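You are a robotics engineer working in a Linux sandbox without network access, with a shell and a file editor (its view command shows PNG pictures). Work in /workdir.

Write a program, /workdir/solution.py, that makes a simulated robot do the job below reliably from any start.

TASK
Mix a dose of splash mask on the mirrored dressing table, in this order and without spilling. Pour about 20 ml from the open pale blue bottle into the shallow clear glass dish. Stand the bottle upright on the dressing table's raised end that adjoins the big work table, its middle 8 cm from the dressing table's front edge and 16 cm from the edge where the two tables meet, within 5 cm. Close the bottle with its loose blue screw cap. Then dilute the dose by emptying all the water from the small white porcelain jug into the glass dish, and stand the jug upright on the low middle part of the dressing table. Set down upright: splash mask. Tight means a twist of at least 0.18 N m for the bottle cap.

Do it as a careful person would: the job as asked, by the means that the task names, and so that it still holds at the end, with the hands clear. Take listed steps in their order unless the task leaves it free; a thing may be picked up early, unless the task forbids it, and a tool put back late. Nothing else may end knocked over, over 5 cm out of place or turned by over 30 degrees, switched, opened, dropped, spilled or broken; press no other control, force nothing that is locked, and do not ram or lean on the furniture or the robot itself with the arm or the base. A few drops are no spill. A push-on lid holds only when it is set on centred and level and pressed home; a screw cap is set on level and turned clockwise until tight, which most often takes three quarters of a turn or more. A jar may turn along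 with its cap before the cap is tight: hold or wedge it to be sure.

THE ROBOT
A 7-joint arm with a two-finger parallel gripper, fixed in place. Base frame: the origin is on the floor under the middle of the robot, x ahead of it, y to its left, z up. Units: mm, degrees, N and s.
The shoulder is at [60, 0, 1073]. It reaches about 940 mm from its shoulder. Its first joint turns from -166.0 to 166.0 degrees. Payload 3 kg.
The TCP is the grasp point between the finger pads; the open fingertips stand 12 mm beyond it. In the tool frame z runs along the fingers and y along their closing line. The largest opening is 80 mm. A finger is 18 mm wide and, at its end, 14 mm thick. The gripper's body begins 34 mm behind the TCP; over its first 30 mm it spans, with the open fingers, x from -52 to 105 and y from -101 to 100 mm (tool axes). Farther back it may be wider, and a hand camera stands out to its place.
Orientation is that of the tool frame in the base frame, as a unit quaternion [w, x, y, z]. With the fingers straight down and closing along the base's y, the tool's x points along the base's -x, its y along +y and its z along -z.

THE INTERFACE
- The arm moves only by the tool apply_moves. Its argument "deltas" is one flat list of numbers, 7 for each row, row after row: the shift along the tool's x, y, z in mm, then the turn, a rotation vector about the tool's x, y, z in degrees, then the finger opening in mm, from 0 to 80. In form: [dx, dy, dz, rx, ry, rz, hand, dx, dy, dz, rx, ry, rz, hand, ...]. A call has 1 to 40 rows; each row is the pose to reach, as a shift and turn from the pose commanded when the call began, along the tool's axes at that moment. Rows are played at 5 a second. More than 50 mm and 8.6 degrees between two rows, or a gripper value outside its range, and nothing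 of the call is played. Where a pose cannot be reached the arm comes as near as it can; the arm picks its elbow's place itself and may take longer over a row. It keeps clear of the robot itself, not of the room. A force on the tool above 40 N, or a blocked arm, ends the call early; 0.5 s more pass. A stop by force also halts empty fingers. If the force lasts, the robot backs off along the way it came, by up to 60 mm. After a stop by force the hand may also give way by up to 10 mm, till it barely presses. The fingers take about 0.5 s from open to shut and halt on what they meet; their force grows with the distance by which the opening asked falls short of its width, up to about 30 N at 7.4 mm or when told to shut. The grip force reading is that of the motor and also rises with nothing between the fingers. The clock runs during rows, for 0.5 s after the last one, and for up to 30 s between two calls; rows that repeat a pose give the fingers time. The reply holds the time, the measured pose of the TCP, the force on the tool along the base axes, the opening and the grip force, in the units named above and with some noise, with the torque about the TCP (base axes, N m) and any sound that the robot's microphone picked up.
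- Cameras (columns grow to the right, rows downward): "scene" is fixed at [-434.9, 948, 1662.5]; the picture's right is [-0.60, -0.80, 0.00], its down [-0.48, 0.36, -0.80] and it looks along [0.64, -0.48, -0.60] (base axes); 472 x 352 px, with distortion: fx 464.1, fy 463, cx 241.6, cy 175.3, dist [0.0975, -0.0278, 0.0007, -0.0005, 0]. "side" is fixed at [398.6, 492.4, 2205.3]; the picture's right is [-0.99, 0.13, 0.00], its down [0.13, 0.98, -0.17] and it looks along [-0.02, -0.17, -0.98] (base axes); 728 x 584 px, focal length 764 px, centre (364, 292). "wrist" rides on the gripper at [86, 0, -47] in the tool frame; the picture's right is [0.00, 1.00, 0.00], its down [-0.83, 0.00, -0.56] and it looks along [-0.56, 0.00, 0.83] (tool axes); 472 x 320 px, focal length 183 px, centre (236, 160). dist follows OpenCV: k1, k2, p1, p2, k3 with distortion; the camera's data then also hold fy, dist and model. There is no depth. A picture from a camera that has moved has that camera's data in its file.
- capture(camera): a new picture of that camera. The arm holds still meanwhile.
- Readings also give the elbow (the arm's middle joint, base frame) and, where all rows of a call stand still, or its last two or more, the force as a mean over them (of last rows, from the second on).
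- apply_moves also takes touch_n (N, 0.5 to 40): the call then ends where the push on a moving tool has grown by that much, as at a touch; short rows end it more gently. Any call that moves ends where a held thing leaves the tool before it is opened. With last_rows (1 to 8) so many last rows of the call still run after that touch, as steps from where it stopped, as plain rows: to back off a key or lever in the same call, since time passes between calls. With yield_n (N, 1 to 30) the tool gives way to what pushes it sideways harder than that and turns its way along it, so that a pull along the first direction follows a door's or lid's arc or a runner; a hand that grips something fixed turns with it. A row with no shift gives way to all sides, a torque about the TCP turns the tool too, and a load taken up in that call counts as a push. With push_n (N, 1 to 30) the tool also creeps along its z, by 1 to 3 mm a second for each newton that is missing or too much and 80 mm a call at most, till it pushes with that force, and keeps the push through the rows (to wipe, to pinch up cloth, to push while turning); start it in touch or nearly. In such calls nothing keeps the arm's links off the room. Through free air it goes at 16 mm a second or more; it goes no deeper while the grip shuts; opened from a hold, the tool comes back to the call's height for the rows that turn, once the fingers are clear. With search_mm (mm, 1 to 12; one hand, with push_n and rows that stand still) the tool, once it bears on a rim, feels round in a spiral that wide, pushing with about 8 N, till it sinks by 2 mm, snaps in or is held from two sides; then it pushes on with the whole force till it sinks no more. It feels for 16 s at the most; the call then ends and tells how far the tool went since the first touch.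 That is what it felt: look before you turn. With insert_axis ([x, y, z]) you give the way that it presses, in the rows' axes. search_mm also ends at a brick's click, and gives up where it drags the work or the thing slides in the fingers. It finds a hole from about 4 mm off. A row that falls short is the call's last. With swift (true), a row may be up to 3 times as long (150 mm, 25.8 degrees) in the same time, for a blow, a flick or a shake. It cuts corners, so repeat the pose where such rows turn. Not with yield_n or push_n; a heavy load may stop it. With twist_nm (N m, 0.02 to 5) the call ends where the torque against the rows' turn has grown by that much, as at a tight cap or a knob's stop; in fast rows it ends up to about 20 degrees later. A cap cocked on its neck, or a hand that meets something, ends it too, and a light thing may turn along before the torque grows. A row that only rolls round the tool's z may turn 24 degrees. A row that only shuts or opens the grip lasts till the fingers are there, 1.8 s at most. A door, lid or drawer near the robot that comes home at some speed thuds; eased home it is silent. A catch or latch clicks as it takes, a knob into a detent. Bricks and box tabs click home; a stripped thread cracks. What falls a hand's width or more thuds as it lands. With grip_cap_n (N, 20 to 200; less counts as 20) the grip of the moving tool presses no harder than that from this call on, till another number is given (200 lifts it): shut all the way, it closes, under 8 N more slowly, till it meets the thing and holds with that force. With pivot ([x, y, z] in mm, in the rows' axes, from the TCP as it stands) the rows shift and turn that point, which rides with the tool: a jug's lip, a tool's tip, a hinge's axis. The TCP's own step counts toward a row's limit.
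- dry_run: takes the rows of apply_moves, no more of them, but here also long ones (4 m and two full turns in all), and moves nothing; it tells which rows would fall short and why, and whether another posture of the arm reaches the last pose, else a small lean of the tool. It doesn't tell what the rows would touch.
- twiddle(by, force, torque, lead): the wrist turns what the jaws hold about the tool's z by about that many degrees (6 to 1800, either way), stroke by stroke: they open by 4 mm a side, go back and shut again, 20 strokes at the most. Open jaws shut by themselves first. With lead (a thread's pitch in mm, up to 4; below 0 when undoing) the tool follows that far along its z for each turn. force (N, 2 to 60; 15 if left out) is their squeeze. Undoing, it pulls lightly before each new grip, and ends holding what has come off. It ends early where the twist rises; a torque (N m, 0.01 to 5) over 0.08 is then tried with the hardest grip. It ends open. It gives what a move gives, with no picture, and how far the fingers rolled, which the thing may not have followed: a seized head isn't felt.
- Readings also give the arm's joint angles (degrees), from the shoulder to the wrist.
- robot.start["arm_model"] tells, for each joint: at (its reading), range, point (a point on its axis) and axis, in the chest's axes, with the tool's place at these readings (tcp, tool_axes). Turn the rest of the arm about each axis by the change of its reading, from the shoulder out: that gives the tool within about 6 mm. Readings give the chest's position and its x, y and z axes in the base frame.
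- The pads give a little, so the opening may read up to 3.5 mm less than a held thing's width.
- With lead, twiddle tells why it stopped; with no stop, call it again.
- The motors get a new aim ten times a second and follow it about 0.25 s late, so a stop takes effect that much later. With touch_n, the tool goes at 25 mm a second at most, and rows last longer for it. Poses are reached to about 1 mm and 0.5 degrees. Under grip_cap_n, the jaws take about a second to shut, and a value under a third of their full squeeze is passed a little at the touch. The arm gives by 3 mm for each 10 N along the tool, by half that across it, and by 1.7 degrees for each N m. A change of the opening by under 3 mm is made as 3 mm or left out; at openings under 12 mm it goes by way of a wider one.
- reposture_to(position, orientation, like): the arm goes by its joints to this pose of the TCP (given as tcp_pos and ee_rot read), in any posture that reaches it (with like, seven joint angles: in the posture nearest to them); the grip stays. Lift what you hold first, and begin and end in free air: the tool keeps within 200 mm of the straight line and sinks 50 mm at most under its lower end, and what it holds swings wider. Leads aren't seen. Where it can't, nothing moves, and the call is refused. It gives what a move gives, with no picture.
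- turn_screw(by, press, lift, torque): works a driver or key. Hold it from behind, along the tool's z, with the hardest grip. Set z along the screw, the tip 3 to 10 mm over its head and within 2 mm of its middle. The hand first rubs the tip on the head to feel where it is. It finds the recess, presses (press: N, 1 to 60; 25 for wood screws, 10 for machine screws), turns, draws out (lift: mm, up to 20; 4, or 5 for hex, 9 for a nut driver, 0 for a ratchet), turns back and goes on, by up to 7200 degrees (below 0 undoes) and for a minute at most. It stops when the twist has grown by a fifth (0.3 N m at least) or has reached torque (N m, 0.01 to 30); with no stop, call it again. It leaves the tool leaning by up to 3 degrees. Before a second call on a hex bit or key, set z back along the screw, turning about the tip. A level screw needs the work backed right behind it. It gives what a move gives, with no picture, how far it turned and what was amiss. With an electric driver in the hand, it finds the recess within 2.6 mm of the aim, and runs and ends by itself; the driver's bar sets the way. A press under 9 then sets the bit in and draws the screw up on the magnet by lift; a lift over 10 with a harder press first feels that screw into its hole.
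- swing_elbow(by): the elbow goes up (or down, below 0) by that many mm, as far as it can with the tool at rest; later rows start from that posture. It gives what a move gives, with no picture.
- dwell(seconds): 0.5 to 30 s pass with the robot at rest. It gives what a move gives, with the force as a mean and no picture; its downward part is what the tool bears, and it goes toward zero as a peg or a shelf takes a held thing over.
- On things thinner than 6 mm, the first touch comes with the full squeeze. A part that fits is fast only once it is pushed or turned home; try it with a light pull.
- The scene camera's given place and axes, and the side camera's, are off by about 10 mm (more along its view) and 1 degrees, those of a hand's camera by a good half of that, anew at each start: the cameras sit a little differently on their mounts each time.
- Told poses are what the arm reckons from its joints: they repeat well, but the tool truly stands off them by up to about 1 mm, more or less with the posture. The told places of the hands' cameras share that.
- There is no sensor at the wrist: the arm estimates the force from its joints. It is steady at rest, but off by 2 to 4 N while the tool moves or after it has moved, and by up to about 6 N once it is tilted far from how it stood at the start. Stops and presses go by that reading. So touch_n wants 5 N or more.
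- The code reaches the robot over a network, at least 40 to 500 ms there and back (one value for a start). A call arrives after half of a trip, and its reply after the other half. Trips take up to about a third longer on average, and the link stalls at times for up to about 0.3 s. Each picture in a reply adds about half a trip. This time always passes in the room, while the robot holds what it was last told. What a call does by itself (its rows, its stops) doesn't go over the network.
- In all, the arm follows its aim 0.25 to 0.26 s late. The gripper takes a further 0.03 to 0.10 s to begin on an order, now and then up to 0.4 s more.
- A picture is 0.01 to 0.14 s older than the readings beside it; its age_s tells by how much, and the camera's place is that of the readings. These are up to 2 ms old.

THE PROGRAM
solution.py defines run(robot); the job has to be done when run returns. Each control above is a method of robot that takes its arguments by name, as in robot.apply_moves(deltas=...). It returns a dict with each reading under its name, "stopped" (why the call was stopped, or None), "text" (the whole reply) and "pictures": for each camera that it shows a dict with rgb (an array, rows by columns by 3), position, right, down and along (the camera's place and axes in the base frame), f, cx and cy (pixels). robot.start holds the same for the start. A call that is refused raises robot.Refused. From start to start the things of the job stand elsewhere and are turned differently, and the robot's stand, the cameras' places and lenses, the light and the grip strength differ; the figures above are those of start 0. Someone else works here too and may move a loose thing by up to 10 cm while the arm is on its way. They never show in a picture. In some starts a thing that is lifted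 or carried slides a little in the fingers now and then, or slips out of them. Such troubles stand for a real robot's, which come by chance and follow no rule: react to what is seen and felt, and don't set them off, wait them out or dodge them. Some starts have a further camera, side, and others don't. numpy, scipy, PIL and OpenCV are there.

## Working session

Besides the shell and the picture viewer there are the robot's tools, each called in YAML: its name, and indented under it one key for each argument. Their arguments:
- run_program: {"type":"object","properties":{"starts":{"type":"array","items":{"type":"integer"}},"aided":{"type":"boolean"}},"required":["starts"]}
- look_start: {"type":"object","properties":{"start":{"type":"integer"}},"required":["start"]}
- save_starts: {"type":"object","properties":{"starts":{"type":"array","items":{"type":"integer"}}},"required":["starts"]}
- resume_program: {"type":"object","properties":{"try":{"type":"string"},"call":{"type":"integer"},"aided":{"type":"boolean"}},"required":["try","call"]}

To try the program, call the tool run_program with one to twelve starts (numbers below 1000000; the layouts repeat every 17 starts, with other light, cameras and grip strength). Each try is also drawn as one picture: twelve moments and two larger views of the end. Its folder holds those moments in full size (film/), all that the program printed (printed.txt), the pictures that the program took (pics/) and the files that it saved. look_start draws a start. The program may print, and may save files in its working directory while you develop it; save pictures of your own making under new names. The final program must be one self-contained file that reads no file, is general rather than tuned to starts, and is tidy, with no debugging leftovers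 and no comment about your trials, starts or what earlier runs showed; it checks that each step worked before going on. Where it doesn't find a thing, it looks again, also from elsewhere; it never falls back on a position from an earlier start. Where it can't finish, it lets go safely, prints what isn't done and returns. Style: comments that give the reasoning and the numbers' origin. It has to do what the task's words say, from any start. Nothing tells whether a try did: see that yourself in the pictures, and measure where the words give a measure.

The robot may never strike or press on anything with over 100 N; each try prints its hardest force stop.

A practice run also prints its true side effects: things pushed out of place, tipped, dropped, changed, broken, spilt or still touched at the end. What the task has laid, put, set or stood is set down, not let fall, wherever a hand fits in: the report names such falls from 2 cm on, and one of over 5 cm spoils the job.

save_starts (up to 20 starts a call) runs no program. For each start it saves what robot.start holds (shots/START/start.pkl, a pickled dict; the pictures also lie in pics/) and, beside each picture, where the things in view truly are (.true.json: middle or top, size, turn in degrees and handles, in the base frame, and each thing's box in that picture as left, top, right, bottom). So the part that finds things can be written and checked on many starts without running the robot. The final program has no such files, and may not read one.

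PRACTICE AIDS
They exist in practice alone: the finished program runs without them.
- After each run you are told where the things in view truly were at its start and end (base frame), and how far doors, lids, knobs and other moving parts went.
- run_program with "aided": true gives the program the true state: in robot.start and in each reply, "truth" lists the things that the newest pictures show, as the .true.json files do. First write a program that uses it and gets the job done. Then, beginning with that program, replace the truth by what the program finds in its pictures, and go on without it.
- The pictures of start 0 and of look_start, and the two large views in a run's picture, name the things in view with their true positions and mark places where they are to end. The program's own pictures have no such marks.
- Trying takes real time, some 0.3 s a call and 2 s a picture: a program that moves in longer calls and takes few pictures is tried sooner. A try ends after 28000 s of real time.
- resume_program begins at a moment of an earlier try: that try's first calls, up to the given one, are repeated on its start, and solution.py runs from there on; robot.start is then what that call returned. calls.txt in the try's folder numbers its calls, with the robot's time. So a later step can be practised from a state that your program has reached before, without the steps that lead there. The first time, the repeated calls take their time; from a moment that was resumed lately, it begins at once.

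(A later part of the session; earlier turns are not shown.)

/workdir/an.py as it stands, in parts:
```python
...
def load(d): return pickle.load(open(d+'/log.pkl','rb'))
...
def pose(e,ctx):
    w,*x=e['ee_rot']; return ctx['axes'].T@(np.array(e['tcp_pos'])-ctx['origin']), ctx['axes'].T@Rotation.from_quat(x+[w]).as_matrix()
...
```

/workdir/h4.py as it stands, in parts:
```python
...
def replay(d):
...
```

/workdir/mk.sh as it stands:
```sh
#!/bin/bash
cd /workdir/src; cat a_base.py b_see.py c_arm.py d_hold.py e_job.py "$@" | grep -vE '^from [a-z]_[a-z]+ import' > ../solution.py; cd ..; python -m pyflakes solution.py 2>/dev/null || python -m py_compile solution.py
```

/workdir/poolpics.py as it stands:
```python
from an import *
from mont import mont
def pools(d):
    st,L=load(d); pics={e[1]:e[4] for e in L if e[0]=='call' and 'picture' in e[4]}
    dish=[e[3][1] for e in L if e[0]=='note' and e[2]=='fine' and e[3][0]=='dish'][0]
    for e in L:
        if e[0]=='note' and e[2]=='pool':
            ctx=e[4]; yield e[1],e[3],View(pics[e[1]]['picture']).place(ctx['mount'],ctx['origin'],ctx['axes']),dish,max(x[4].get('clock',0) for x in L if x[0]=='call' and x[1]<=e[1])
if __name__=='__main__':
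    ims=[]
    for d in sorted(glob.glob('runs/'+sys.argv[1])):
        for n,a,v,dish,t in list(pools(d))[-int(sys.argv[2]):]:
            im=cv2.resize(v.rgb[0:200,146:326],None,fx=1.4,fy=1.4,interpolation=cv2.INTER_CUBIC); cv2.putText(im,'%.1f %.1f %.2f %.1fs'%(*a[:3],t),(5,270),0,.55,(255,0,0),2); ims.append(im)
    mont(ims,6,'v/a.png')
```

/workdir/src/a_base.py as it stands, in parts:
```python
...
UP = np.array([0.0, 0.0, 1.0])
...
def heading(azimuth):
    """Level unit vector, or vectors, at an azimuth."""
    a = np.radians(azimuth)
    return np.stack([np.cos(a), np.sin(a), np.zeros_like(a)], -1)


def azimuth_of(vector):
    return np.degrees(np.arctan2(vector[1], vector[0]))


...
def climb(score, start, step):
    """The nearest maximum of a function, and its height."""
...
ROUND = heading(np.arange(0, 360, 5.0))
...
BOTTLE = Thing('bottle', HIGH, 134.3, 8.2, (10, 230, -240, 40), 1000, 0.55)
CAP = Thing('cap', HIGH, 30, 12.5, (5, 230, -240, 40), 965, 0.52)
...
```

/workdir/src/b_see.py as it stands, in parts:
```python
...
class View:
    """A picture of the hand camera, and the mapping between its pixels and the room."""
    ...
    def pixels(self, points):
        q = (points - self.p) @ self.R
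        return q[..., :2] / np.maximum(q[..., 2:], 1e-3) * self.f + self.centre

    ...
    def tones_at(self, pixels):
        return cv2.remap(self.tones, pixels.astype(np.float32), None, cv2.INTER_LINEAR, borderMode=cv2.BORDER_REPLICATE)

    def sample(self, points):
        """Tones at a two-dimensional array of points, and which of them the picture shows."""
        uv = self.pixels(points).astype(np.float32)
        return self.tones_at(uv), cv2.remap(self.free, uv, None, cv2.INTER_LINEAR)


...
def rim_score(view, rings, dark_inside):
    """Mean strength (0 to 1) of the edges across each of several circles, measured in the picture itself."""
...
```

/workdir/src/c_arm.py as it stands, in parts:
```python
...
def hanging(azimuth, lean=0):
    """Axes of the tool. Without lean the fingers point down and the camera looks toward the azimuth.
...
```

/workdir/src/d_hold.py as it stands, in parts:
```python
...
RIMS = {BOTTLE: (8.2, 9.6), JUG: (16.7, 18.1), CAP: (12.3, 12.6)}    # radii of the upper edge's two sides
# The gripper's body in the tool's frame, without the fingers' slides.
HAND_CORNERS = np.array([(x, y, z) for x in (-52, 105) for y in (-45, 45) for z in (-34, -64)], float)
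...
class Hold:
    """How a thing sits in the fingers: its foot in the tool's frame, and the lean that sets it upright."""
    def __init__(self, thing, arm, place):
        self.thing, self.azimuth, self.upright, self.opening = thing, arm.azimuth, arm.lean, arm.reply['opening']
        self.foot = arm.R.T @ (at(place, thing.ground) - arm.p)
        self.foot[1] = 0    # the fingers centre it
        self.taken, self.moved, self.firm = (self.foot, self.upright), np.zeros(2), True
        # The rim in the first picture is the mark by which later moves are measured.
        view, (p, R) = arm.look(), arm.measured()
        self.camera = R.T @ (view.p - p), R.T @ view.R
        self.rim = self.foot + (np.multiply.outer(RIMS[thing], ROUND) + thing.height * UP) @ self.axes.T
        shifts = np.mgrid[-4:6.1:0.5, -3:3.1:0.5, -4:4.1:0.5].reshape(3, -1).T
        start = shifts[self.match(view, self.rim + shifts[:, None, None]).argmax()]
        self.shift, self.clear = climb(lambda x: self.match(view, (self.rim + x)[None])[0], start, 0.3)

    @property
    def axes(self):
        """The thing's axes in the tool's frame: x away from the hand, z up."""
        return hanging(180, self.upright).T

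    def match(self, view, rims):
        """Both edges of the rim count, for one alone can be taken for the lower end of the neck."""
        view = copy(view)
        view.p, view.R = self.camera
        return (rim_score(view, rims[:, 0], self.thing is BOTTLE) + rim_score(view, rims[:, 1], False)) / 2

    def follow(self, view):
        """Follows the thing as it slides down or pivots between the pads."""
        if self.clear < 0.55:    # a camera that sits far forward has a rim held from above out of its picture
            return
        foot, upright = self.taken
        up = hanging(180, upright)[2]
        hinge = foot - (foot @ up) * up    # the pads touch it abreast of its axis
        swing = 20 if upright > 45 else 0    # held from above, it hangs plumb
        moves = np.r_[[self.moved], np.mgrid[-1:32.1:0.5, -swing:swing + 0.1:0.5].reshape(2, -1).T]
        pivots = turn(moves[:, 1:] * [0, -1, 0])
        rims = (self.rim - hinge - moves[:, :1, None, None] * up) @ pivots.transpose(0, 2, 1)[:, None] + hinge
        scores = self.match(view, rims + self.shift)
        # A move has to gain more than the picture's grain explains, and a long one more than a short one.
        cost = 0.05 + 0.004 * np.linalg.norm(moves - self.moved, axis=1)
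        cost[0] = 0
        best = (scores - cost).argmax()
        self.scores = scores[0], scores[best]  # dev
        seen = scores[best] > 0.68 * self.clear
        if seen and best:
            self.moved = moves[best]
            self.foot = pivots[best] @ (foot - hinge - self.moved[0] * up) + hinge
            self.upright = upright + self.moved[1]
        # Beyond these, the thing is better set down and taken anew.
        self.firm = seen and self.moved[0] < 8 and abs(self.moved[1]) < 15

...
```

```bash
cd /workdir; cp solution.py final_v1.py; cp -r src src_v5; sed -n '140,175p' runs/039_start2011/calls.txt | cut -c1-220; echo; grep -n -i 'force' runs/039_start2014/calls.txt | cut -c1-200 | head -20; ls runs/039_start2011/pics | sed -n '45,75p' | tr '\n' ' '
```

```text
140 239.0 s apply_moves
141 240.6 s apply_moves
142 241.7 s apply_moves
143 241.8 s capture
144 243.5 s apply_moves
145 243.7 s capture
146 246.7 s apply_moves
147 246.8 s capture
148 249.0 s apply_moves
149 250.1 s apply_moves
150 250.2 s capture
151 252.5 s apply_moves
152 252.7 s capture
153 254.8 s apply_moves
154 255.0 s capture
155 256.4 s apply_moves
156 256.6 s capture
157 262.1 s apply_moves
158 269.6 s apply_moves
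159 271.4 s apply_moves
160 272.7 s apply_moves
161 272.9 s capture
162 274.5 s apply_moves
163 275.7 s apply_moves
164 275.9 s capture
165 278.1 s apply_moves
166 278.2 s capture
167 280.4 s apply_moves
168 280.6 s capture
169 282.8 s apply_moves
170 284.9 s reposture_to
171 286.9 s apply_moves
172 288.0 s apply_moves
173 288.2 s capture
174 290.4 s apply_moves
175 290.5 s capture

059_wrist.json 059_wrist.png 062_wrist.json 062_wrist.png 064_wrist.json 064_wrist.png 067_wrist.json 067_wrist.png 069_wrist.json 069_wrist.png 072_wrist.json 072_wrist.png 077_wrist.json 077_wrist.png 079_wrist.json 079_wrist.png 084_wrist.json 084_wrist.png 087_wrist.json 087_wrist.png 091_wrist.json 091_wrist.png 094_wrist.json 094_wrist.png 097_wrist.json 097_wrist.png 099_wrist.json 099_wrist.png 104_wrist.json 104_wrist.png 107_wrist.json 
```

```bash
cd /workdir; ./mk.sh z_dev.py; echo ok
```

```text
ok
```

run_program:
  starts: [2011,2014]
  aided: true

```text
start 2011: the program ran to its end; ended at 516 s after 341 calls; force stops 2, the hardest at 40 N; side effects: none; picture: runs/040_start2011/film.png
truly, at the start (base frame, mm): splash mask bottle middle [348.0, 716.0, 867.0], turned 55.0 degrees; crystal dish middle [353.0, 566.0, 770.0], turned -135.0 degrees; dressing table book end top [212.0, 707.0, 800.0], turned -135.0 degrees; small porcelain jug middle [685.0, 223.0, 795.0], turned 134.0 degrees; dressing table top top [594.0, 481.0, 754.0], turned -135.0 degrees; torn-off sachet strip middle [580.0, 419.0, 754.0], its own corners [[599.0, 467.0, 754.0], [538.0, 380.0, 754.0], [553.0, 362.0, 754.0], [624.0, 465.0, 754.0]], 100% lying open
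truly, at the end (base frame, mm): splash mask bottle middle [241.0, 677.0, 867.0], turned -159.0 degrees; crystal dish middle [353.0, 566.0, 770.0], turned -135.0 degrees; dressing table book end top [212.0, 707.0, 800.0], turned -135.0 degrees; small porcelain jug middle [580.0, 327.0, 795.0], turned -36.0 degrees; dressing table top top [594.0, 481.0, 754.0], turned -135.0 degrees; bottle cap middle [241.0, 677.0, 932.0], turned -34.0 degrees; jar lid middle [316.0, 766.0, 829.0], turned -45.0 degrees; small glass jar middle [316.0, 766.0, 816.0], turned -45.0 degrees; book cover middle [387.0, 868.0, 886.0], turned to -0.0 degrees (shut 0.0, open 175.0); black hardback book middle [386.0, 867.0, 878.0], turned -135.0 degrees; green hardback book middle [376.0, 877.0, 852.0], turned -135.0 degrees; jar lid middle [124.0, 887.0, 839.0], turned -45.0 degrees; gold bead bracelet middle [485.0, 730.0, 839.0], turned -95.0 degrees; beige paperback book middle [376.0, 878.0, 825.0], turned -135.0 degrees; clay mask jar middle [124.0, 887.0, 821.0], turned -45.0 degrees; white paperback book middle [371.0, 876.0, 809.0], turned -134.0 degrees
truly, parts that move: dressing table top right drawer slides from 0 (shut) to 273 (open) mm: 0 at the start, 0 to 0 on the way, 0 at the end; floss case lid turns from 0 (shut) to 115 (open) degrees: -0 at the start, -0 to -0 on the way, -0 at the end; book cover turns from 0 (shut) to 175 (open) degrees: -0 at the start, -0 to -0 on the way, -0 at the end; dressing table top left drawer slides from 0 (shut) to 273 (open) mm: 0 at the start, 0 to 0 on the way, 0 at the end; jewelry box top drawer slides from 0 (shut) to 95 (open) mm: 0 at the start, 0 to 0 on the way, 0 at the end; dressing table wide drawer slides from 0 (shut) to 257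 (open) mm: 0 at the start, 0 to 0 on the way, 0 at the end; dressing table second right drawer slides from 0 (shut) to 273 (open) mm: 0 at the start, 0 to 0 on the way, 0 at the end
poured 19 ml
done

start 2014: the program ran to its end; ended at 585 s after 407 calls; force stops 8, the hardest at 40 N; side effects: none; picture: runs/040_start2014/film.png
truly, at the start (base frame, mm): splash mask bottle middle [685.0, 230.0, 867.0], turned -150.0 degrees; crystal dish middle [605.0, 72.0, 770.0], turned -92.0 degrees; dressing table book end top [600.0, 300.0, 800.0], turned 180.0 degrees; small porcelain jug middle [684.0, -393.0, 795.0], turned 39.0 degrees; dressing table top top [710.0, -130.0, 754.0], turned 180.0 degrees; bottle cap middle [590.0, 350.0, 815.0], turned 180.0 degrees; bamboo stirrer middle [541.0, 510.0, 803.0], turned 3.0 degrees; jar lid middle [665.0, 490.0, 839.0], turned -90.0 degrees; jar lid middle [716.0, 268.0, 829.0], turned -90.0 degrees; small glass jar middle [716.0, 268.0, 816.0], turned -90.0 degrees; mask brush middle [530.0, 565.0, 804.0], turned -4.0 degrees; clay mask jar middle [665.0, 490.0, 821.0], turned -90.0 degrees
truly, at the end (base frame, mm): splash mask bottle middle [598.0, 268.0, 867.0], turned -16.0 degrees; crystal dish middle [605.0, 72.0, 770.0], turned -92.0 degrees; dressing table book end top [600.0, 300.0, 800.0], turned 180.0 degrees; small porcelain jug middle [594.0, -230.0, 795.0], turned -82.0 degrees; dressing table top top [710.0, -130.0, 754.0], turned 180.0 degrees; bottle cap middle [598.0, 268.0, 932.0], turned -93.0 degrees; jar lid middle [716.0, 268.0, 829.0], turned -90.0 degrees; small glass jar middle [716.0, 268.0, 816.0], turned -90.0 degrees; book cover middle [838.0,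 289.0, 886.0], turned to -0.0 degrees (shut 0.0, open 175.0); black hardback book middle [836.0, 289.0, 878.0], turned 180.0 degrees; green hardback book middle [836.0, 303.0, 852.0], turned -180.0 degrees; jar lid middle [665.0, 490.0, 839.0], turned -90.0 degrees; gold bead bracelet middle [809.0, 123.0, 839.0], turned -140.0 degrees; beige paperback book middle [837.0, 304.0, 825.0], turned 179.0 degrees; clay mask jar middle [665.0, 490.0, 821.0], turned -90.0 degrees; white paperback book middle [832.0, 306.0, 809.0], turned -179.0 degrees
truly, parts that move: dressing table top right drawer slides from 0 (shut) to 273 (open) mm: 0 at the start, 0 to 0 on the way, 0 at the end; dressing table wide drawer slides from 0 (shut) to 257 (open) mm: 0 at the start, 0 to 0 on the way, 0 at the end; floss case lid turns from 0 (shut) to 115 (open) degrees: -0 at the start, -0 to -0 on the way, -0 at the end; book cover turns from 0 (shut) to 175 (open) degrees: -0 at the start, -0 to -0 on the way, -0 at the end; dressing table top left drawer slides from 0 (shut) to 273 (open) mm: 0 at the start, 0 to 0 on the way, 0 at the end; jewelry box top drawer slides from 0 (shut) to 95 (open) mm: 0 at the start, 0 to 0 on the way, 0 at the end
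poured 19 ml
done
```

```bash
cd /workdir; ls runs/039_start2011/pics/*.png | sed 's/.*\///' | awk -F_ '$1>=136 && $1<=166' | tr '\n' ' '; python - <<'EOF'
import cv2,glob,numpy as np,json
ims=[]
for n in (143,145,147,150,152,154,156,161):
    f=f'/workdir/runs/039_start2011/pics/{n:03d}_wrist.png'
    im=cv2.imread(f)
    if im is None: print('no',n); continue
    j=json.load(open(f.replace('.png','.json'))); print(n,j.get('position'))
    c=cv2.resize(im[150:320,130:342],None,fx=1.6,fy=1.6,interpolation=cv2.INTER_CUBIC); cv2.putText(c,str(n),(5,20),0,0.7,(0,255,255),2); ims.append(c)
while len(ims)%4: ims.append(ims[0]*0)
cv2.imwrite('/workdir/v/a.png',np.vstack([np.hstack(ims[i:i+4]) for i in range(0,len(ims),4)]))
EOF
cat > r3.py <<'EOF'
from an import *
st,L=load('runs/'+sys.argv[1]); on=False
for e in L:
    if e[0]=='note' and e[2]=='screwed': on=True; ctx=e[4]; last=e[1]
for e in L:
    if e[0]=='call' and e[1]>last and e[1]<last+int(sys.argv[2]) and 'force' in e[4]:
        p,R=pose(e[4],ctx); print(e[1],p.round(1),e[4]['force'],round(np.linalg.norm(e[4]['force']),1),'az %.0f'%azimuth_of(R[:,1]),'STOP' if e[4]['stopped'] else '')
EOF
python r3.py 040_start2014 62
```

```text
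138_wrist.png 147_wrist.png 150_wrist.png 152_wrist.png 155_wrist.png 157_wrist.png 160_wrist.png 164_wrist.png no 143
no 145
147 [279.2, 751.1, 1047.5]
150 [279.8, 601.9, 1047.6]
152 [150.9, 675.4, 1047.9]
no 154
no 156
no 161
157 [  81.4 -159.7  935. ] [0.5, -1.2, -1.9] 2.3 az 66 
158 [  81.4 -159.7  935. ] [0.6, -1.4, -2.1] 2.6 az 66 
159 [  81.2 -159.9  974.8] [-0.1, -0.6, -2.5] 2.6 az 66 
160 [  81.6 -160.3  974.4] [0.6, 1.2, -2.3] 2.7 az -154 
161 [  81.2 -160.3  974.4] [0.3, -0.4, -1.9] 2.0 az -114 
162 [  81.2 -160.3  974.4] [0.3, -0.4, -2.0] 2.1 az -114 
163 [  81.2 -160.3  974.4] [0.3, -0.5, -2.3] 2.4 az -114 
164 [  81.7 -159.8  965.2] [0.7, 0.1, -1.3] 1.5 az -114 
165 [  81.3 -160.6  966.7] [-0.3, 0.9, -1.2] 1.5 az -114 
166 [  81.4 -160.   965.7] [0.2, 0.4, -0.1] 0.5 az -115 
167 [  81.3 -160.1  961.5] [-0.1, -0.4, -1.6] 1.7 az -115 
168 [  81.5 -160.   960.2] [-0.3, -0.8, 1.1] 1.4 az -115 
169 [  82.  -159.7  960.2] [-1.7, -1.6, 9.5] 9.8 az -115 
170 [  81.9 -160.3  960.1] [-2.7, -0.9, 16.9] 17.1 az -115 
171 [  81.9 -159.9  960. ] [-2.3, -0.3, 24.6] 24.7 az -115 
172 [  81.9 -160.   959.9] [-1.7, 0.0, 31.9] 31.9 az -115 
173 [  81.9 -160.   959.9] [-1.8, -0.2, 33.4] 33.4 az -115 
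174 [  82.  -159.6  959.9] [-0.9, -1.2, 32.3] 32.3 az -117 
175 [  81.4 -160.1  959.9] [1.9, 0.0, 31.4] 31.5 az -120 
176 [  81.8 -159.9  959.8] [-1.1, -1.9, 37.0] 37.1 az -123 
177 [  81.8 -160.   960.2] [0.1, -0.4, 2.1] 2.1 az -123 STOP
178 [  82.4 -160.1  959.9] [0.2, -1.5, 4.8] 5.0 az -123 
179 [  81.7 -160.2  975.5] [0.4, -0.6, -0.6] 0.9 az -123 
180 [  82.1 -159.7  965.4] [0.4, 0.2, -1.6] 1.7 az -114 
181 [  81.2 -160.4  965.4] [0.4, 0.8, -1.3] 1.6 az -114 
182 [  81.3 -160.2  966. ] [0.4, -1.3, -1.1] 1.7 az -114 
183 [  81.5 -159.9  962.4] [0.2, -0.4, -2.2] 2.2 az -114 
184 [  81.5 -160.1  959.8] [-0.3, 0.4, 2.3] 2.4 az -114 
185 [  82.2 -159.8  959.9] [-1.1, -0.4, 10.4] 10.5 az -114 
186 [  82.  -160.1  959.8] [-2.0, -1.0, 17.1] 17.2 az -114 
187 [  81.9 -160.   959.7] [-2.0, -1.5, 24.8] 24.9 az -114 
188 [  82.2 -159.9  959.6] [-0.8, -1.1, 30.0] 30.0 az -114 
189 [  81.8 -160.1  959.6] [-0.7, -0.8, 32.4] 32.4 az -114 
190 [  81.8 -160.1  959.6] [-1.0, -1.4, 33.4] 33.4 az -117 
191 [  81.4 -160.   959.6] [0.6, -0.9, 35.9] 35.9 az -119 
192 [  81.2 -160.1  959.6] [0.2, -0.4, 35.4] 35.4 az -123 
193 [  82.7 -160.3  959.9] [-0.3, 0.0, 2.5] 2.5 az -125 STOP
194 [  81.6 -160.4  959.8] [1.6, -0.1, 4.6] 4.9 az -125 
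195 [  80.7 -159.9  975.7] [0.1, 0.4, -1.5] 1.6 az -125 
196 [  81.6 -159.7  965.4] [-0.2, 0.5, -1.8] 1.9 az -115 
197 [  81.1 -159.8  965.8] [0.0, 0.6, -1.1] 1.3 az -114 
198 [  81.9 -160.   966.5] [0.3, 0.1, -1.3] 1.3 az -114 
199 [  80.9 -160.3  965.7] [0.1, 0.0, -1.2] 1.2 az -114 
200 [  81.8 -160.5  961.2] [-0.5, 0.6, -1.4] 1.6 az -115 
201 [  81.6 -159.3  959.8] [-0.2, -1.0, 3.7] 3.8 az -115 
202 [  82.4 -160.1  959.7] [-1.6, -0.5, 10.1] 10.2 az -115 
203 [  82.2 -160.3  959.5] [-1.4, -0.9, 16.2] 16.3 az -114 
204 [  82.3 -159.9  959.5] [0.2, -0.9, 23.3] 23.3 az -114 
205 [  82.  -160.   959.4] [0.4, -1.2, 28.6] 28.6 az -114 
206 [  82.3 -159.9  959.4] [0.2, -1.2, 33.7] 33.7 az -114 
207 [  82.1 -160.   959.3] [-0.8, -0.5, 34.9] 34.9 az -117 
208 [  81.5 -159.5  959.4] [0.6, -1.7, 35.0] 35.0 az -120 
209 [  81.2 -159.   959.5] [-0.2, -0.4, 36.3] 36.3 az -123 
210 [  81.4 -159.2  959.4] [-0.4, 0.2, 37.3] 37.3 az -126 
211 [  81.3 -159.6  959.5] [0.3, 1.7, 35.7] 35.7 az -129 
212 [  82.  -159.6  959.8] [0.7, 1.0, 1.3] 1.8 az -130 STOP
213 [  81.6 -159.7  959.9] [1.1, 0.6, 3.0] 3.3 az -130 
214 [  81.2 -159.8  975.8] [0.0, 1.0, -1.7] 2.0 az -130 
215 [  81.2 -159.5  965.2] [0.1, 0.5, -0.8] 0.9 az -114 
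216 [  81.3 -160.2  966. ] [-0.8, 0.7, -1.2] 1.6 az -114 
217 [  81.5 -160.4  961.8] [0.8, 0.4, -1.1] 1.4 az -114 [ WARN:0@0.013] global loadsave.cpp:275 findDecoder imread_('/workdir/runs/039_start2011/pics/143_wrist.png'): can't open/read file: check file path/integrity
[ WARN:0@0.013] global loadsave.cpp:275 findDecoder imread_('/workdir/runs/039_start2011/pics/145_wrist.png'): can't open/read file: check file path/integrity
[ WARN:0@0.034] global loadsave.cpp:275 findDecoder imread_('/workdir/runs/039_start2011/pics/154_wrist.png'): can't open/read file: check file path/integrity
[ WARN:0@0.034] global loadsave.cpp:275 findDecoder imread_('/workdir/runs/039_start2011/pics/156_wrist.png'): can't open/read file: check file path/integrity
[ WARN:0@0.034] global loadsave.cpp:275 findDecoder imread_('/workdir/runs/039_start2011/pics/161_wrist.png'): can't open/read file: check file path/integrity
```

View /workdir/v/a.png

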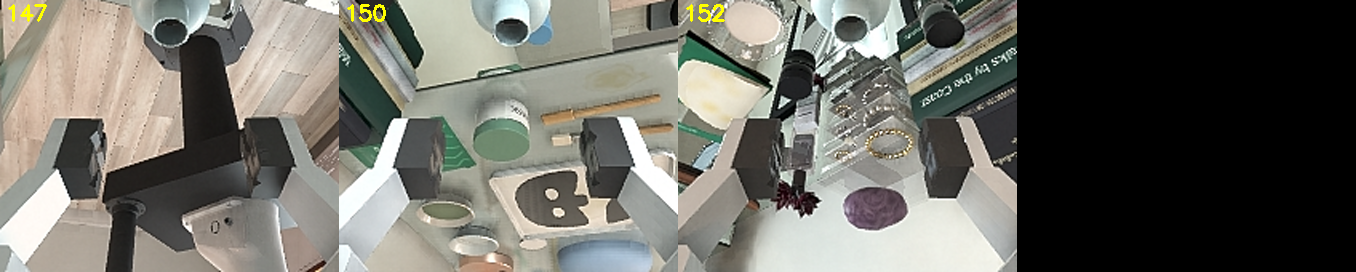

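```bash
cd /workdir; python - <<'EOF'
import cv2,glob,numpy as np,json
ims=[]
for f in sorted(glob.glob('/workdir/runs/039_start2011/pics/*_wrist.png')):
    n=int(f.split('/')[-1][:3])
    if not 160<n<200: continue
    im=cv2.imread(f); j=json.load(open(f.replace('.png','.json'))); print(n,j.get('position'))
    c=cv2.resize(im[130:320,130:342],None,fx=1.2,fy=1.2,interpolation=cv2.INTER_CUBIC); cv2.putText(c,str(n),(5,20),0,0.7,(0,255,255),2); ims.append(c)
ims=ims[:15]
while len(ims)%5: ims.append(ims[0]*0)
cv2.imwrite('/workdir/v/a.png',np.vstack([np.hstack(ims[i:i+5]) for i in range(0,len(ims),5)]))
EOF
python an.py '03[0-7]*' hold 2>/dev/null | grep -E '==|hold cap' | awk '/==/{r=$2;next} {print r,$0}' | grep -v '\[0. 0.\]' | grep -v start16 | cut -c1-170
```

```text
164 [90.6, 768.4, 908.0]
171 [90.5, 768.4, 866.3]
173 [90.4, 768.5, 876.4]
175 [89.7, 768.3, 1037.1]
178 [149.5, 675.8, 1047.8]
181 [278.8, 603.3, 1047.7]
183 [277.2, 751.4, 1047.7]
185 [242.0, 762.3, 1047.5]
191 [90.7, 767.9, 1088.8]
194 [84.3, 724.3, 1013.0]
196 [221.0, 665.5, 1012.4]
198 [203.1, 812.9, 1012.9]
runs/033_start35 137 229s hold cap true-belief [-0.7  0.3 -0.2] tilt 0 belief 0.4 open 24.9 [3.5 0. ] [0.50 0.70] 0.67
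runs/033_start35 146 239s hold cap true-belief [-0.4  0.9 -0.7] tilt 1 belief 0.3 open 24.9 [3.5 0. ] [0.69 0.69] 0.67
runs/033_start36 142 227s hold cap true-belief [ 0.1 -1.   0.9] tilt 0 belief 0.2 open 24.8 [-1.  0.] [0.59 0.66] 0.66
runs/034_start48 152 259s hold cap true-belief [ 0.4 -0.2  0. ] tilt 0 belief 0.4 open 24.6 [-0.5  0. ] [0.54 0.66] 0.65
runs/036_start3 278 475s hold cap true-belief [-1.   0.2 -1.2] tilt 1 belief 0.2 open 24.2 [17.  0.] [0.32 0.75] 0.71
runs/036_start3 280 477s hold cap true-belief [-0.9  0.2 -1.2] tilt 1 belief 0.2 open 24.2 [17.  0.] [0.76 0.76] 0.71
```

View /workdir/v/a.png

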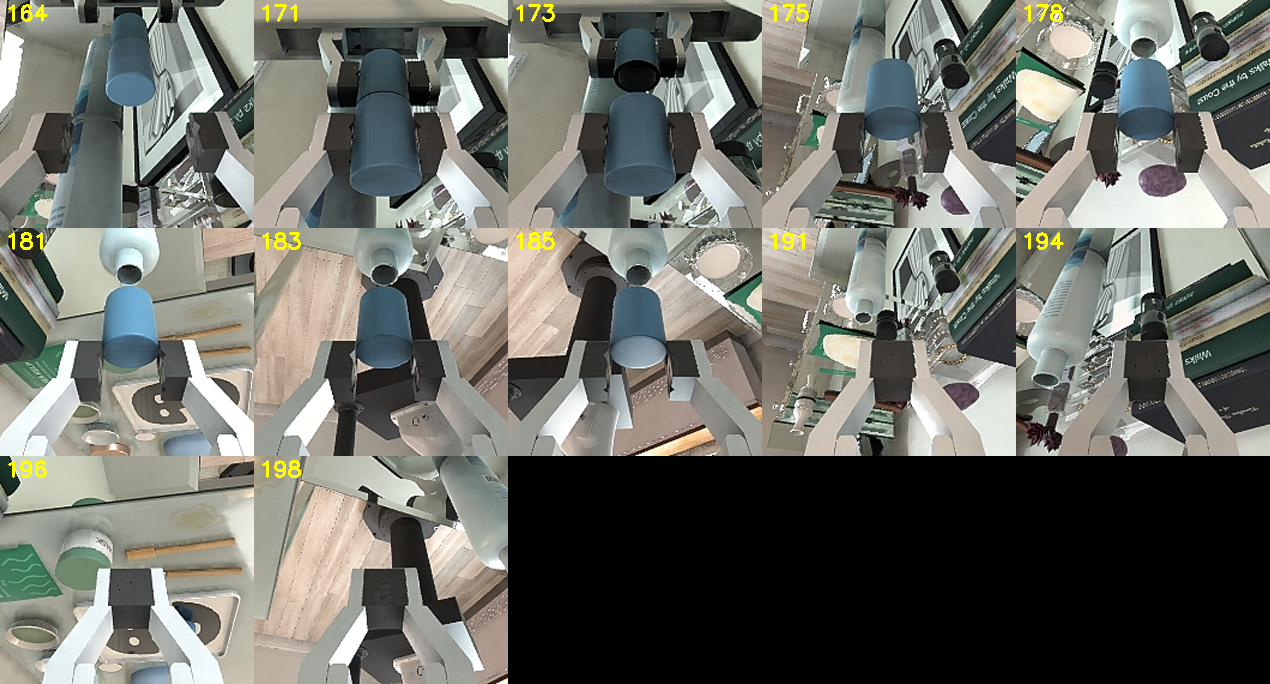

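```bash
cd /workdir; cat > r4.py <<'EOF'
from an import *
for d in sorted(glob.glob('runs/03[3-7]*')+glob.glob('runs/04*')):
    if 'start16' in d and d<'runs/035': continue
    try: st,L=load(d)
    except Exception: continue
    out=[];prev=None;clock=0
    for e in L:
        if e[0]=='call': clock=e[4].get('clock',clock); continue
        if e[2]=='take': prev=np.zeros(2); t0=clock; k=0
        if e[2]=='hold':
            m=e[3][5]; k+=1
            if np.abs(m-prev).max()>2: out.append(f"{e[3][0]['thing']}{'S' if e[3][0]['upright']>40 else 'T'}#{k}@{clock-t0:.0f}s {m-prev}")
            prev=m
    if out: print(d[5:],'; '.join(out))
EOF
python r4.py
```

```text
033_start35 capT#2@5s [3.5 0. ]; jugS#4@12s [-0.5  3. ]
034_start40 bottleS#17@87s [ 0.5 -3. ]; bottleS#18@93s [ 0.5 -4.5]; jugS#12@43s [0.5 4. ]
034_start44 jugS#3@12s [-1.  6.]
034_start45 bottleS#20@103s [ 3. -4.]; jugT#2@11s [5. 0.]; jugS#16@62s [0. 4.]
034_start46 bottleS#20@82s [ 3. -2.]; jugS#4@11s [-0.5  3. ]; jugS#16@50s [-0.5  7.5]
034_start47 jugT#2@9s [9.5 0. ]; jugS#2@6s [-0.5  4.5]
036_start2 bottleS#18@80s [-0.5 -3.5]; jugS#2@6s [2.5 0. ]; jugS#3@10s [-3.5  5.5]; jugS#14@45s [0.  4.5]
036_start3 capT#2@6s [17.  0.]; jugT#2@6s [4. 0.]; jugS#4@14s [-0.5  2.5]; jugS#16@60s [-0.5  5. ]
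037_start10 bottleS#6@24s [3.  2.5]; bottleS#20@95s [ 2.  -3.5]; jugS#1@3s [-1.  3.]
037_start7 bottleS#6@26s [4. 0.]; jugS#2@7s [-0.5  4. ]
040_start2011 jugS#2@6s [0.  2.5]
```

```bash
cd /workdir; cat runs/039_start2011/pics/171_wrist.json; echo; python - <<'EOF'
import cv2,glob,numpy as np,json
ims=[]
for d,ns in (('039_start2011',(171,173,175,185)),):
  for n in ns:
    im=cv2.imread(f'/workdir/runs/{d}/pics/{n}_wrist.png')
    c=cv2.resize(im[160:320,186:292],None,fx=3,fy=3,interpolation=cv2.INTER_CUBIC); cv2.putText(c,str(n),(5,20),0,0.7,(0,255,255),2); ims.append(c)
cv2.imwrite('/workdir/v/a.png',np.hstack(ims))
EOF
```

```text
{"position": [90.5, 768.4, 866.3], "right": [0.3961, 0.9182, 0.0027], "down": [0.7561, -0.3279, 0.5665], "along": [0.5209, -0.2224, -0.8241], "f": 183.2, "cx": 236.0, "cy": 160.0, "age_s": 0.025}
```

View /workdir/v/a.png

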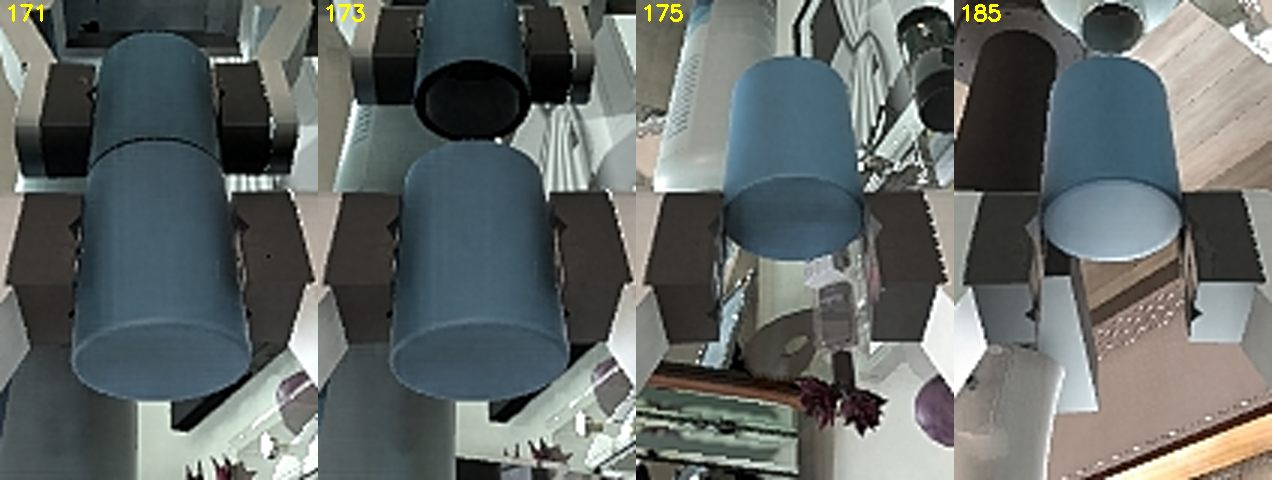

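```bash
cd /workdir; head -30 q8.py; echo ------; head -30 p11.py; echo -----; head -30 h7.py
```

```text
from an import *
for d in sorted(glob.glob('runs/'+sys.argv[1])):
    st,L=load(d); s=''; r0=None
    for e in L:
        if e[0]=='note' and e[2] in('hop','screwed','tighten','shot'):
            T=e[4]['T']; b,c=T[NAMES['bottle']],T[NAMES['cap']]
            rel=(c['yaw']-b['yaw'])
            if e[2]=='hop': r0=rel
            s+=' %s%d'%(e[2][:2] if e[2]!='tighten' else '',(r0-rel-180)%360+180 if e[2]!='hop' else 0)+('*' if e[2]=='tighten' and e[3][2] else '')+('/' if b['tilt'] else '')
    print(d[5:],s)
------
from poolpics import *
import b_see,time
got=[]
b_see.note=lambda *a: got.append(a)
for d in sorted(sum([glob.glob('runs/'+p) for p in sys.argv[1:]],[])):
    s=d[5:]
    for n,a,v,dish,t in pools(d):
        t0=time.time(); r=b_see.find_pool(v,dish); old=a[0 if len(a)==3 else 1]; g=got[-1]
        if r is None: s+=' -(%.2f %.2f)'%g[2:]
        else: s+=' %.1f'%r+('' if abs(r-old)<.15 else '[was %.1f, %.2f]'%(old,g[2]))
    print(s,'%.2fs'%(time.time()-t0))
-----
from h4 import *
for d in sorted(sum([glob.glob('runs/'+p) for p in sys.argv[1:]],[])):
    s=d[5:]
    for n,h,v,err in replay(d):
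        if h.upright>45: continue
        if err is None: s+=f'\n   {h.thing.name} clear {h.clear:.2f} shift {h.shift}:'; continue
        s+=f' {n}: m{h.moved[0]} e{err[2]:.1f} {h.scores[0]:.2f}/{h.scores[1]:.2f}'+('' if h.firm else ' LOOSE')
    print(s)
```

```bash
cd /workdir; cat h4.py; python q8.py '0[34][5-90]*' 2>/dev/null | grep -E '^0(35|36|37|40)' | awk '{print $1,$2,$3,$4,$5,$(NF-8),$(NF-4),$NF}'
```

```text
"""Replays the in-hand tracker on logged pictures."""
from an import *
from mont import mont
from types import SimpleNamespace as NS
TH={'bottle':BOTTLE,'jug':JUG,'cap':CAP}
def replay(d):
    st,L=load(d); calls={e[1]:e[4] for e in L if e[0]=='call'}; hold=None; fine={}
    def reply(n):
        while 'tcp_pos' not in calls[n]: n-=1
        return calls[n]
    for e in L:
        if e[0]!='note': continue
        ctx=e[4]; V=lambda n: View(calls[n]['picture']).place(ctx['mount'],ctx['origin'],ctx['axes'])
        if e[2]=='take':
            p,R=pose(reply(e[1]),ctx); lean=np.degrees(np.arctan2(R[2,0],-R[2,2])); name=e[3][0]; hold=None
            if 'picture' in calls.get(e[1]+1,{}):
                v0=V(e[1]+1); c=true_place(ctx['T'],name,ctx)
                hold=Hold(TH[name],NS(lean=lean,azimuth=0,reply=reply(e[1]),p=p,R=R,look=lambda:v0,measured=lambda:(p,R)),fine.get(name,c) if apart(fine.get(name,c),c)<4 else c)
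                yield e[1]+1,hold,v0,None
        if e[2]=='fine': fine[e[3][0]]=e[3][1]
        if e[2]=='hold' and hold:
            p,R=pose(reply(e[1]),ctx); t=ctx['T'][NAMES[hold.thing.name]]; v=V(e[1]); hold.follow(v)
            c=R.T@(ctx['axes'].T@(np.array(t['centre'])-ctx['origin'])-p)-hold.foot-hold.axes@[-5.5*(hold.thing is JUG and hold.upright>45),0,hold.thing.height/2]
            yield e[1],hold,v,np.r_[c,t['tilt']-np.degrees(np.arccos(min(1,(R@hold.axes)[2,2])))]
if __name__=='__main__':
    ims=[]
    for d in sorted(sum([glob.glob('runs/'+p) for p in sys.argv[1:]],[])):
        prev=None
        for n,h,v,err in replay(d):
            if err is None: prev=(0,0,True); continue
            cur=(*h.moved,h.firm)
            if cur!=prev or (abs(err).max()>2.6 and n%6<2): print(d[5:],n,h.thing.name,'moved',h.moved,'firm' if h.firm else 'LOOSE','err',err,'%.2f %.2f clear %.2f'%(*getattr(h,'scores',(0,0)),h.clear))
            prev=cur
035_start16 ho0 sc233 sc337 340 350 351 sh351
035_start50 ho0 sc234 sc338 339 351 351 sh351
035_start51 ho0 sc234 sc336 339 350 350 sh351
035_start52 ho0 sc238 sc336 339 350 350 sh349awk: cmd. line:1: (FILENAME=- FNR=5) fatal: attempt to access field -7
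```

```bash
cd /workdir; python - <<'EOF'
def sub(path, old, new):
    s=open(path).read(); assert s.count(old)==1,(path,old,s.count(old)); open(path,'w').write(s.replace(old,new))
D='src/d_hold.py'
sub(D,'''        self.rim = self.foot + (np.multiply.outer(RIMS[thing], ROUND) + thing.height * UP) @ self.axes.T
        shifts = np.mgrid[-4:6.1:0.5, -3:3.1:0.5, -4:4.1:0.5].reshape(3, -1).T
        start = shifts[self.match(view, self.rim + shifts[:, None, None]).argmax()]
        self.shift, self.clear = climb(lambda x: self.match(view, (self.rim + x)[None])[0], start, 0.3)
''','''        rims = np.multiply.outer(RIMS[thing], ROUND) + thing.height * UP
        self.marks = self.foot + np.r_[rims, [CAP_FLANK]] @ self.axes.T
        self.colour = np.median(view.sample(p + self.marks[2:] @ R.T)[0][0, :, 1:], 0)
        shifts = np.mgrid[-4:6.1:0.5, -3:3.1:0.5, -4:4.1:0.5].reshape(3, -1).T
        start = shifts[self.match(view, self.marks + shifts[:, None, None]).argmax()]
        self.shift, self.clear = climb(lambda x: self.match(view, (self.marks + x)[None])[0], start, 0.3)
''')
sub(D,'''    def match(self, view, rims):
        """Both edges of the rim count, for one alone can be taken for the lower end of the neck."""
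        view = copy(view)
        view.p, view.R = self.camera
        return (rim_score(view, rims[:, 0], self.thing is BOTTLE) + rim_score(view, rims[:, 1], False)) / 2
''','''    def match(self, view, marks):
        """How well (0 to 1) the picture shows the thing's marks, for each of several placings of them."""
        view = copy(view)
        view.p, view.R = self.camera
        # Both edges of the rim count, for one alone can be taken for the lower end of the neck.
        edges = (rim_score(view, marks[:, 0], self.thing is BOTTLE) + rim_score(view, marks[:, 1], False)) / 2
        if self.thing is not CAP:
            return edges
        # The cap's rim is blue on blue, and clutter behind it has stronger edges. So its colour counts too.
        unlike = np.linalg.norm(view.tones_at(view.pixels(marks[:, 2]))[..., 1:] - self.colour, axis=-1)
        return (edges + (1 / (1 + (unlike / 0.15) ** 4)).mean(-1)) / 2
''')
sub(D,'''        rims = (self.rim - hinge - moves[:, :1, None, None] * up) @ pivots.transpose(0, 2, 1)[:, None] + hinge
        scores = self.match(view, rims + self.shift)
''','''        marks = (self.marks - hinge - moves[:, :1, None, None] * up) @ pivots.transpose(0, 2, 1)[:, None] + hinge
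        scores = self.match(view, marks + self.shift)
''')
sub(D,'''# The gripper's body in''','''# Points over the side of the cap that faces the camera, as many as a rim has.
CAP_FLANK = np.array([CAP.radius * heading(a) + z * UP for a in range(130, 231, 20) for z in np.linspace(2, 40, 12)])
# The gripper's body in''')
EOF
cat > h8.py <<'EOF'
from h4 import *
import json
for d in sorted(sum([glob.glob('runs/'+p) for p in sys.argv[1:]],[])):
    s=d[5:]
    for n,h,v,err in replay(d):
        if h.thing is not CAP: continue
        if err is None: s+=f' | clear {h.clear:.2f}:'; continue
        s+=f' m{h.moved[0]} e{err[2]:.1f} {h.scores[0]:.2f}/{h.scores[1]:.2f}'+('' if h.firm else ' LOOSE')
    print(s)
def pic(d,n):
    f=f'runs/{d}/pics/{n:03d}_wrist'; j=json.load(open(f+'.json')); j['rgb']=cv2.imread(f+'.png')[...,::-1].copy(); v=View(j)
    C=np.array([[0,1,0],[-.83,0,-.56],[-.56,0,.83]]).T; C/=np.linalg.norm(C,axis=0); R=v.R@C.T; p=v.p-R@[86,0,-47]
    return v,p,R
v0,p,R=pic('039_start2011',171); R=hanging(azimuth_of(R[:,1])-90,0)
h=Hold(CAP,NS(lean=0,azimuth=0,reply={'opening':25},p=p,R=R,look=lambda:v0,measured=lambda:(p,R)),p); print(h.clear,h.shift,h.colour)
for n in (173,175,178,181,183,185):
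    h.moved=np.zeros(2); h.follow(pic('039_start2011',n)[0]); print(n,h.moved,h.firm,np.round(h.scores,2).tolist())
EOF
timeout 550 python h8.py '03[3-7]*' '040*' 2>&1 | cut -c1-230
```

```text
033_start16
033_start34 | clear 0.81: m0.0 e-0.8 0.80/0.80 m0.0 e0.1 0.75/0.75 m0.0 e0.0 0.69/0.69
033_start35 | clear 0.79: m0.0 e-0.1 0.79/0.79 m3.5 e-0.4 0.60/0.74 m3.5 e-0.9 0.66/0.66
033_start36 | clear 0.79: m0.0 e0.2 0.78/0.78 m0.0 e0.1 0.71/0.71 m0.0 e-0.1 0.65/0.65
033_start37 | clear 0.80: m0.0 e-0.2 0.80/0.80 m0.0 e0.7 0.74/0.74 m0.0 e-0.2 0.69/0.69
033_start38 | clear 0.80: m0.0 e0.0 0.81/0.81 m0.0 e-0.1 0.75/0.75 m0.0 e-0.6 0.73/0.73
034_start16 | clear 0.72: m0.0 e0.0 0.73/0.73 m0.0 e-0.1 0.72/0.72 m0.0 e-0.2 0.72/0.72 | clear 0.73: m0.0 e-0.2 0.73/0.73 m0.0 e-0.1 0.72/0.72 m0.0 e-0.4 0.72/0.72 | clear 0.72: m0.0 e-0.1 0.73/0.73 m0.0 e0.1 0.72/0.72 m0.0 e-0.1
034_start39 | clear 0.79: m0.0 e-0.2 0.77/0.77 m0.0 e-0.2 0.74/0.74 m0.0 e0.4 0.62/0.62
034_start40 | clear 0.76: m0.0 e0.1 0.77/0.77 m0.0 e-0.2 0.71/0.71 m0.0 e-0.0 0.61/0.61
034_start41 | clear 0.78: m0.0 e0.2 0.78/0.78 m0.0 e-0.3 0.73/0.73 m0.0 e-0.4 0.58/0.58
034_start42 | clear 0.80: m0.0 e-0.2 0.79/0.79 m0.0 e-0.6 0.72/0.72 m0.0 e0.2 0.65/0.65
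034_start43 | clear 0.78: m0.0 e-0.1 0.79/0.79 m0.0 e-0.2 0.75/0.75 m0.0 e-0.4 0.67/0.67
034_start44 | clear 0.79: m0.0 e0.1 0.79/0.79 m0.0 e-0.2 0.72/0.72 m0.0 e-0.3 0.62/0.62
034_start45 | clear 0.79: m0.0 e0.0 0.78/0.78 m0.0 e-0.6 0.72/0.72 m0.0 e-0.1 0.61/0.61
034_start46 | clear 0.81: m0.0 e-0.3 0.80/0.80 m0.0 e-0.4 0.73/0.73 m0.0 e-0.5 0.66/0.66
034_start47 | clear 0.79: m0.0 e0.1 0.78/0.78 m0.0 e-0.3 0.73/0.73 m0.0 e0.4 0.61/0.61
034_start48 | clear 0.76: m0.0 e-0.9 0.74/0.74 m0.0 e-0.7 0.72/0.72 m0.0 e-0.6 0.54/0.54
034_start49 | clear 0.80: m0.0 e-0.7 0.80/0.80 m0.0 e-0.4 0.73/0.73 m0.0 e-0.7 0.67/0.67
035_start16 | clear 0.73: m0.0 e0.5 0.73/0.73 m0.0 e-0.1 0.73/0.73 m0.0 e0.1 0.66/0.66
035_start50 | clear 0.78: m0.0 e-0.1 0.78/0.78 m0.0 e0.2 0.72/0.72 m0.0 e-0.1 0.63/0.63
035_start51 | clear 0.77: m0.0 e-0.2 0.76/0.76 m0.0 e-0.1 0.74/0.74 m0.0 e0.0 0.67/0.67
035_start52 | clear 0.79: m0.0 e-0.3 0.80/0.80 m0.0 e-0.4 0.75/0.75 m0.0 e-0.1 0.65/0.65
036_start1
036_start2 | clear 0.79: | clear 0.80: m0.0 e0.3 0.80/0.80 m0.0 e-0.2 0.75/0.75 m0.0 e0.1 0.71/0.71
036_start3 | clear 0.72: | clear 0.73: m0.0 e-0.2 0.72/0.72 m17.0 e-1.1 0.40/0.70 LOOSE m17.0 e-1.1 0.70/0.70 LOOSE | clear 0.73: m0.0 e-0.3 0.71/0.71 m0.0 e-0.7 0.64/0.64 m0.0 e-0.0 0.65/0.65
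036_start5
037_start1 | clear 0.79: | clear 0.80: m0.0 e0.3 0.78/0.78 m0.0 e-0.1 0.72/0.72 m0.0 e1.0 0.60/0.60
037_start10 | clear 0.80: | clear 0.80: m0.0 e0.3 0.80/0.80 m0.0 e-0.5 0.73/0.73 m0.0 e0.2 0.64/0.64
037_start5 | clear 0.76: | clear 0.77: m0.0 e-0.0 0.76/0.76 m0.0 e-0.6 0.72/0.72 m0.0 e0.2 0.62/0.62
037_start7 | clear 0.77: | clear 0.76: m0.0 e-0.6 0.75/0.75 m0.0 e-0.1 0.70/0.70 m0.0 e-0.1 0.60/0.60
040_start2011 | clear 0.76: m0.0 e-0.1 0.76/0.76 m0.0 e-0.4 0.73/0.73 m0.0 e-0.6 0.60/0.60
040_start2014 | clear 0.80: m0.0 e0.1 0.80/0.80 m0.0 e-0.4 0.76/0.76 m0.0 e-0.8 0.70/0.70
0.7611564530266656 [ 4.5  1.4 -3. ] [0.2 0.1]
173 [0. 0.] True [0.75, 0.75]
175 [21.5  0. ] False [0.49, 0.73]
178 [21.  0.] False [0.44, 0.71]
181 [21.  0.] False [0.35, 0.61]
183 [21.  0.] False [0.34, 0.72]
185 [21.  0.] False [0.24, 0.68]
```

```bash
cd /workdir && ls && wc -l src/*.py && cat final.py && cat mk.sh
```

```text
__pycache__
above.py
an.py
anom.py
build.sh
cal.py
calls.py
data.py
dips.py
e1.py
e10.py
e11.py
e2.py
e3.py
e4.py
e5.py
e6.py
e7.py
e8.py
e9.py
f1.py
f2.py
f3.py
final.py
final_v1.py
h1.py
h2.py
h3.py
h4.py
h5.py
h6.py
h7.py
h8.py
holdpics.py
joints.py
kin.py
lay.py
lib0.py
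lib1.py
mk.sh
mont.py
mounts.pkl
moved.py
old
ortho.py
ov.py
p1.py
p10.py
p11.py
p2.py
p3.py
p4.py
p5.py
p6.py
p7.py
p8.py
p9.py
pics
poolpics.py
prep.py
q1.py
q2.py
q3.py
q4.py
q5.py
q6.py
q7.py
q8.py
r1.py
r2.py
r3.py
r4.py
runs
shots
slide.py
slide2.py
solution.py
src
src_v1
src_v2
src_v3
src_v4
src_v5
start0
t1.py
t2.py
tab.py
v
   98 src/a_base.py
  288 src/b_see.py
  194 src/c_arm.py
  112 src/d_hold.py
  476 src/e_job.py
   36 src/x_comp.py
   45 src/x_dose.py
    9 src/x_dry.py
   39 src/x_fault.py
   14 src/x_step.py
   27 src/x_tip.py
   43 src/z_dev.py
 1381 total
import re
s='\n\n'.join(open('src/'+n).read() for n in ('a_base.py','b_see.py','c_arm.py','d_hold.py','e_job.py'))
s=s.replace("def note(*a, **k):\n    pass\n","")
s='\n'.join(l for l in s.split('\n') if not re.match(r'from [a-z]_[a-z]+ import|\s*note\(',l) and not l.endswith('# dev'))
s=re.sub(r'\n{4,}','\n\n\n',s).rstrip()+'\n'
open('solution.py','w').write(s)
#!/bin/bash
cd /workdir/src; cat a_base.py b_see.py c_arm.py d_hold.py e_job.py "$@" | grep -vE '^from [a-z]_[a-z]+ import' > ../solution.py; cd ..; python -m pyflakes solution.py 2>/dev/null || python -m py_compile solution.py
```

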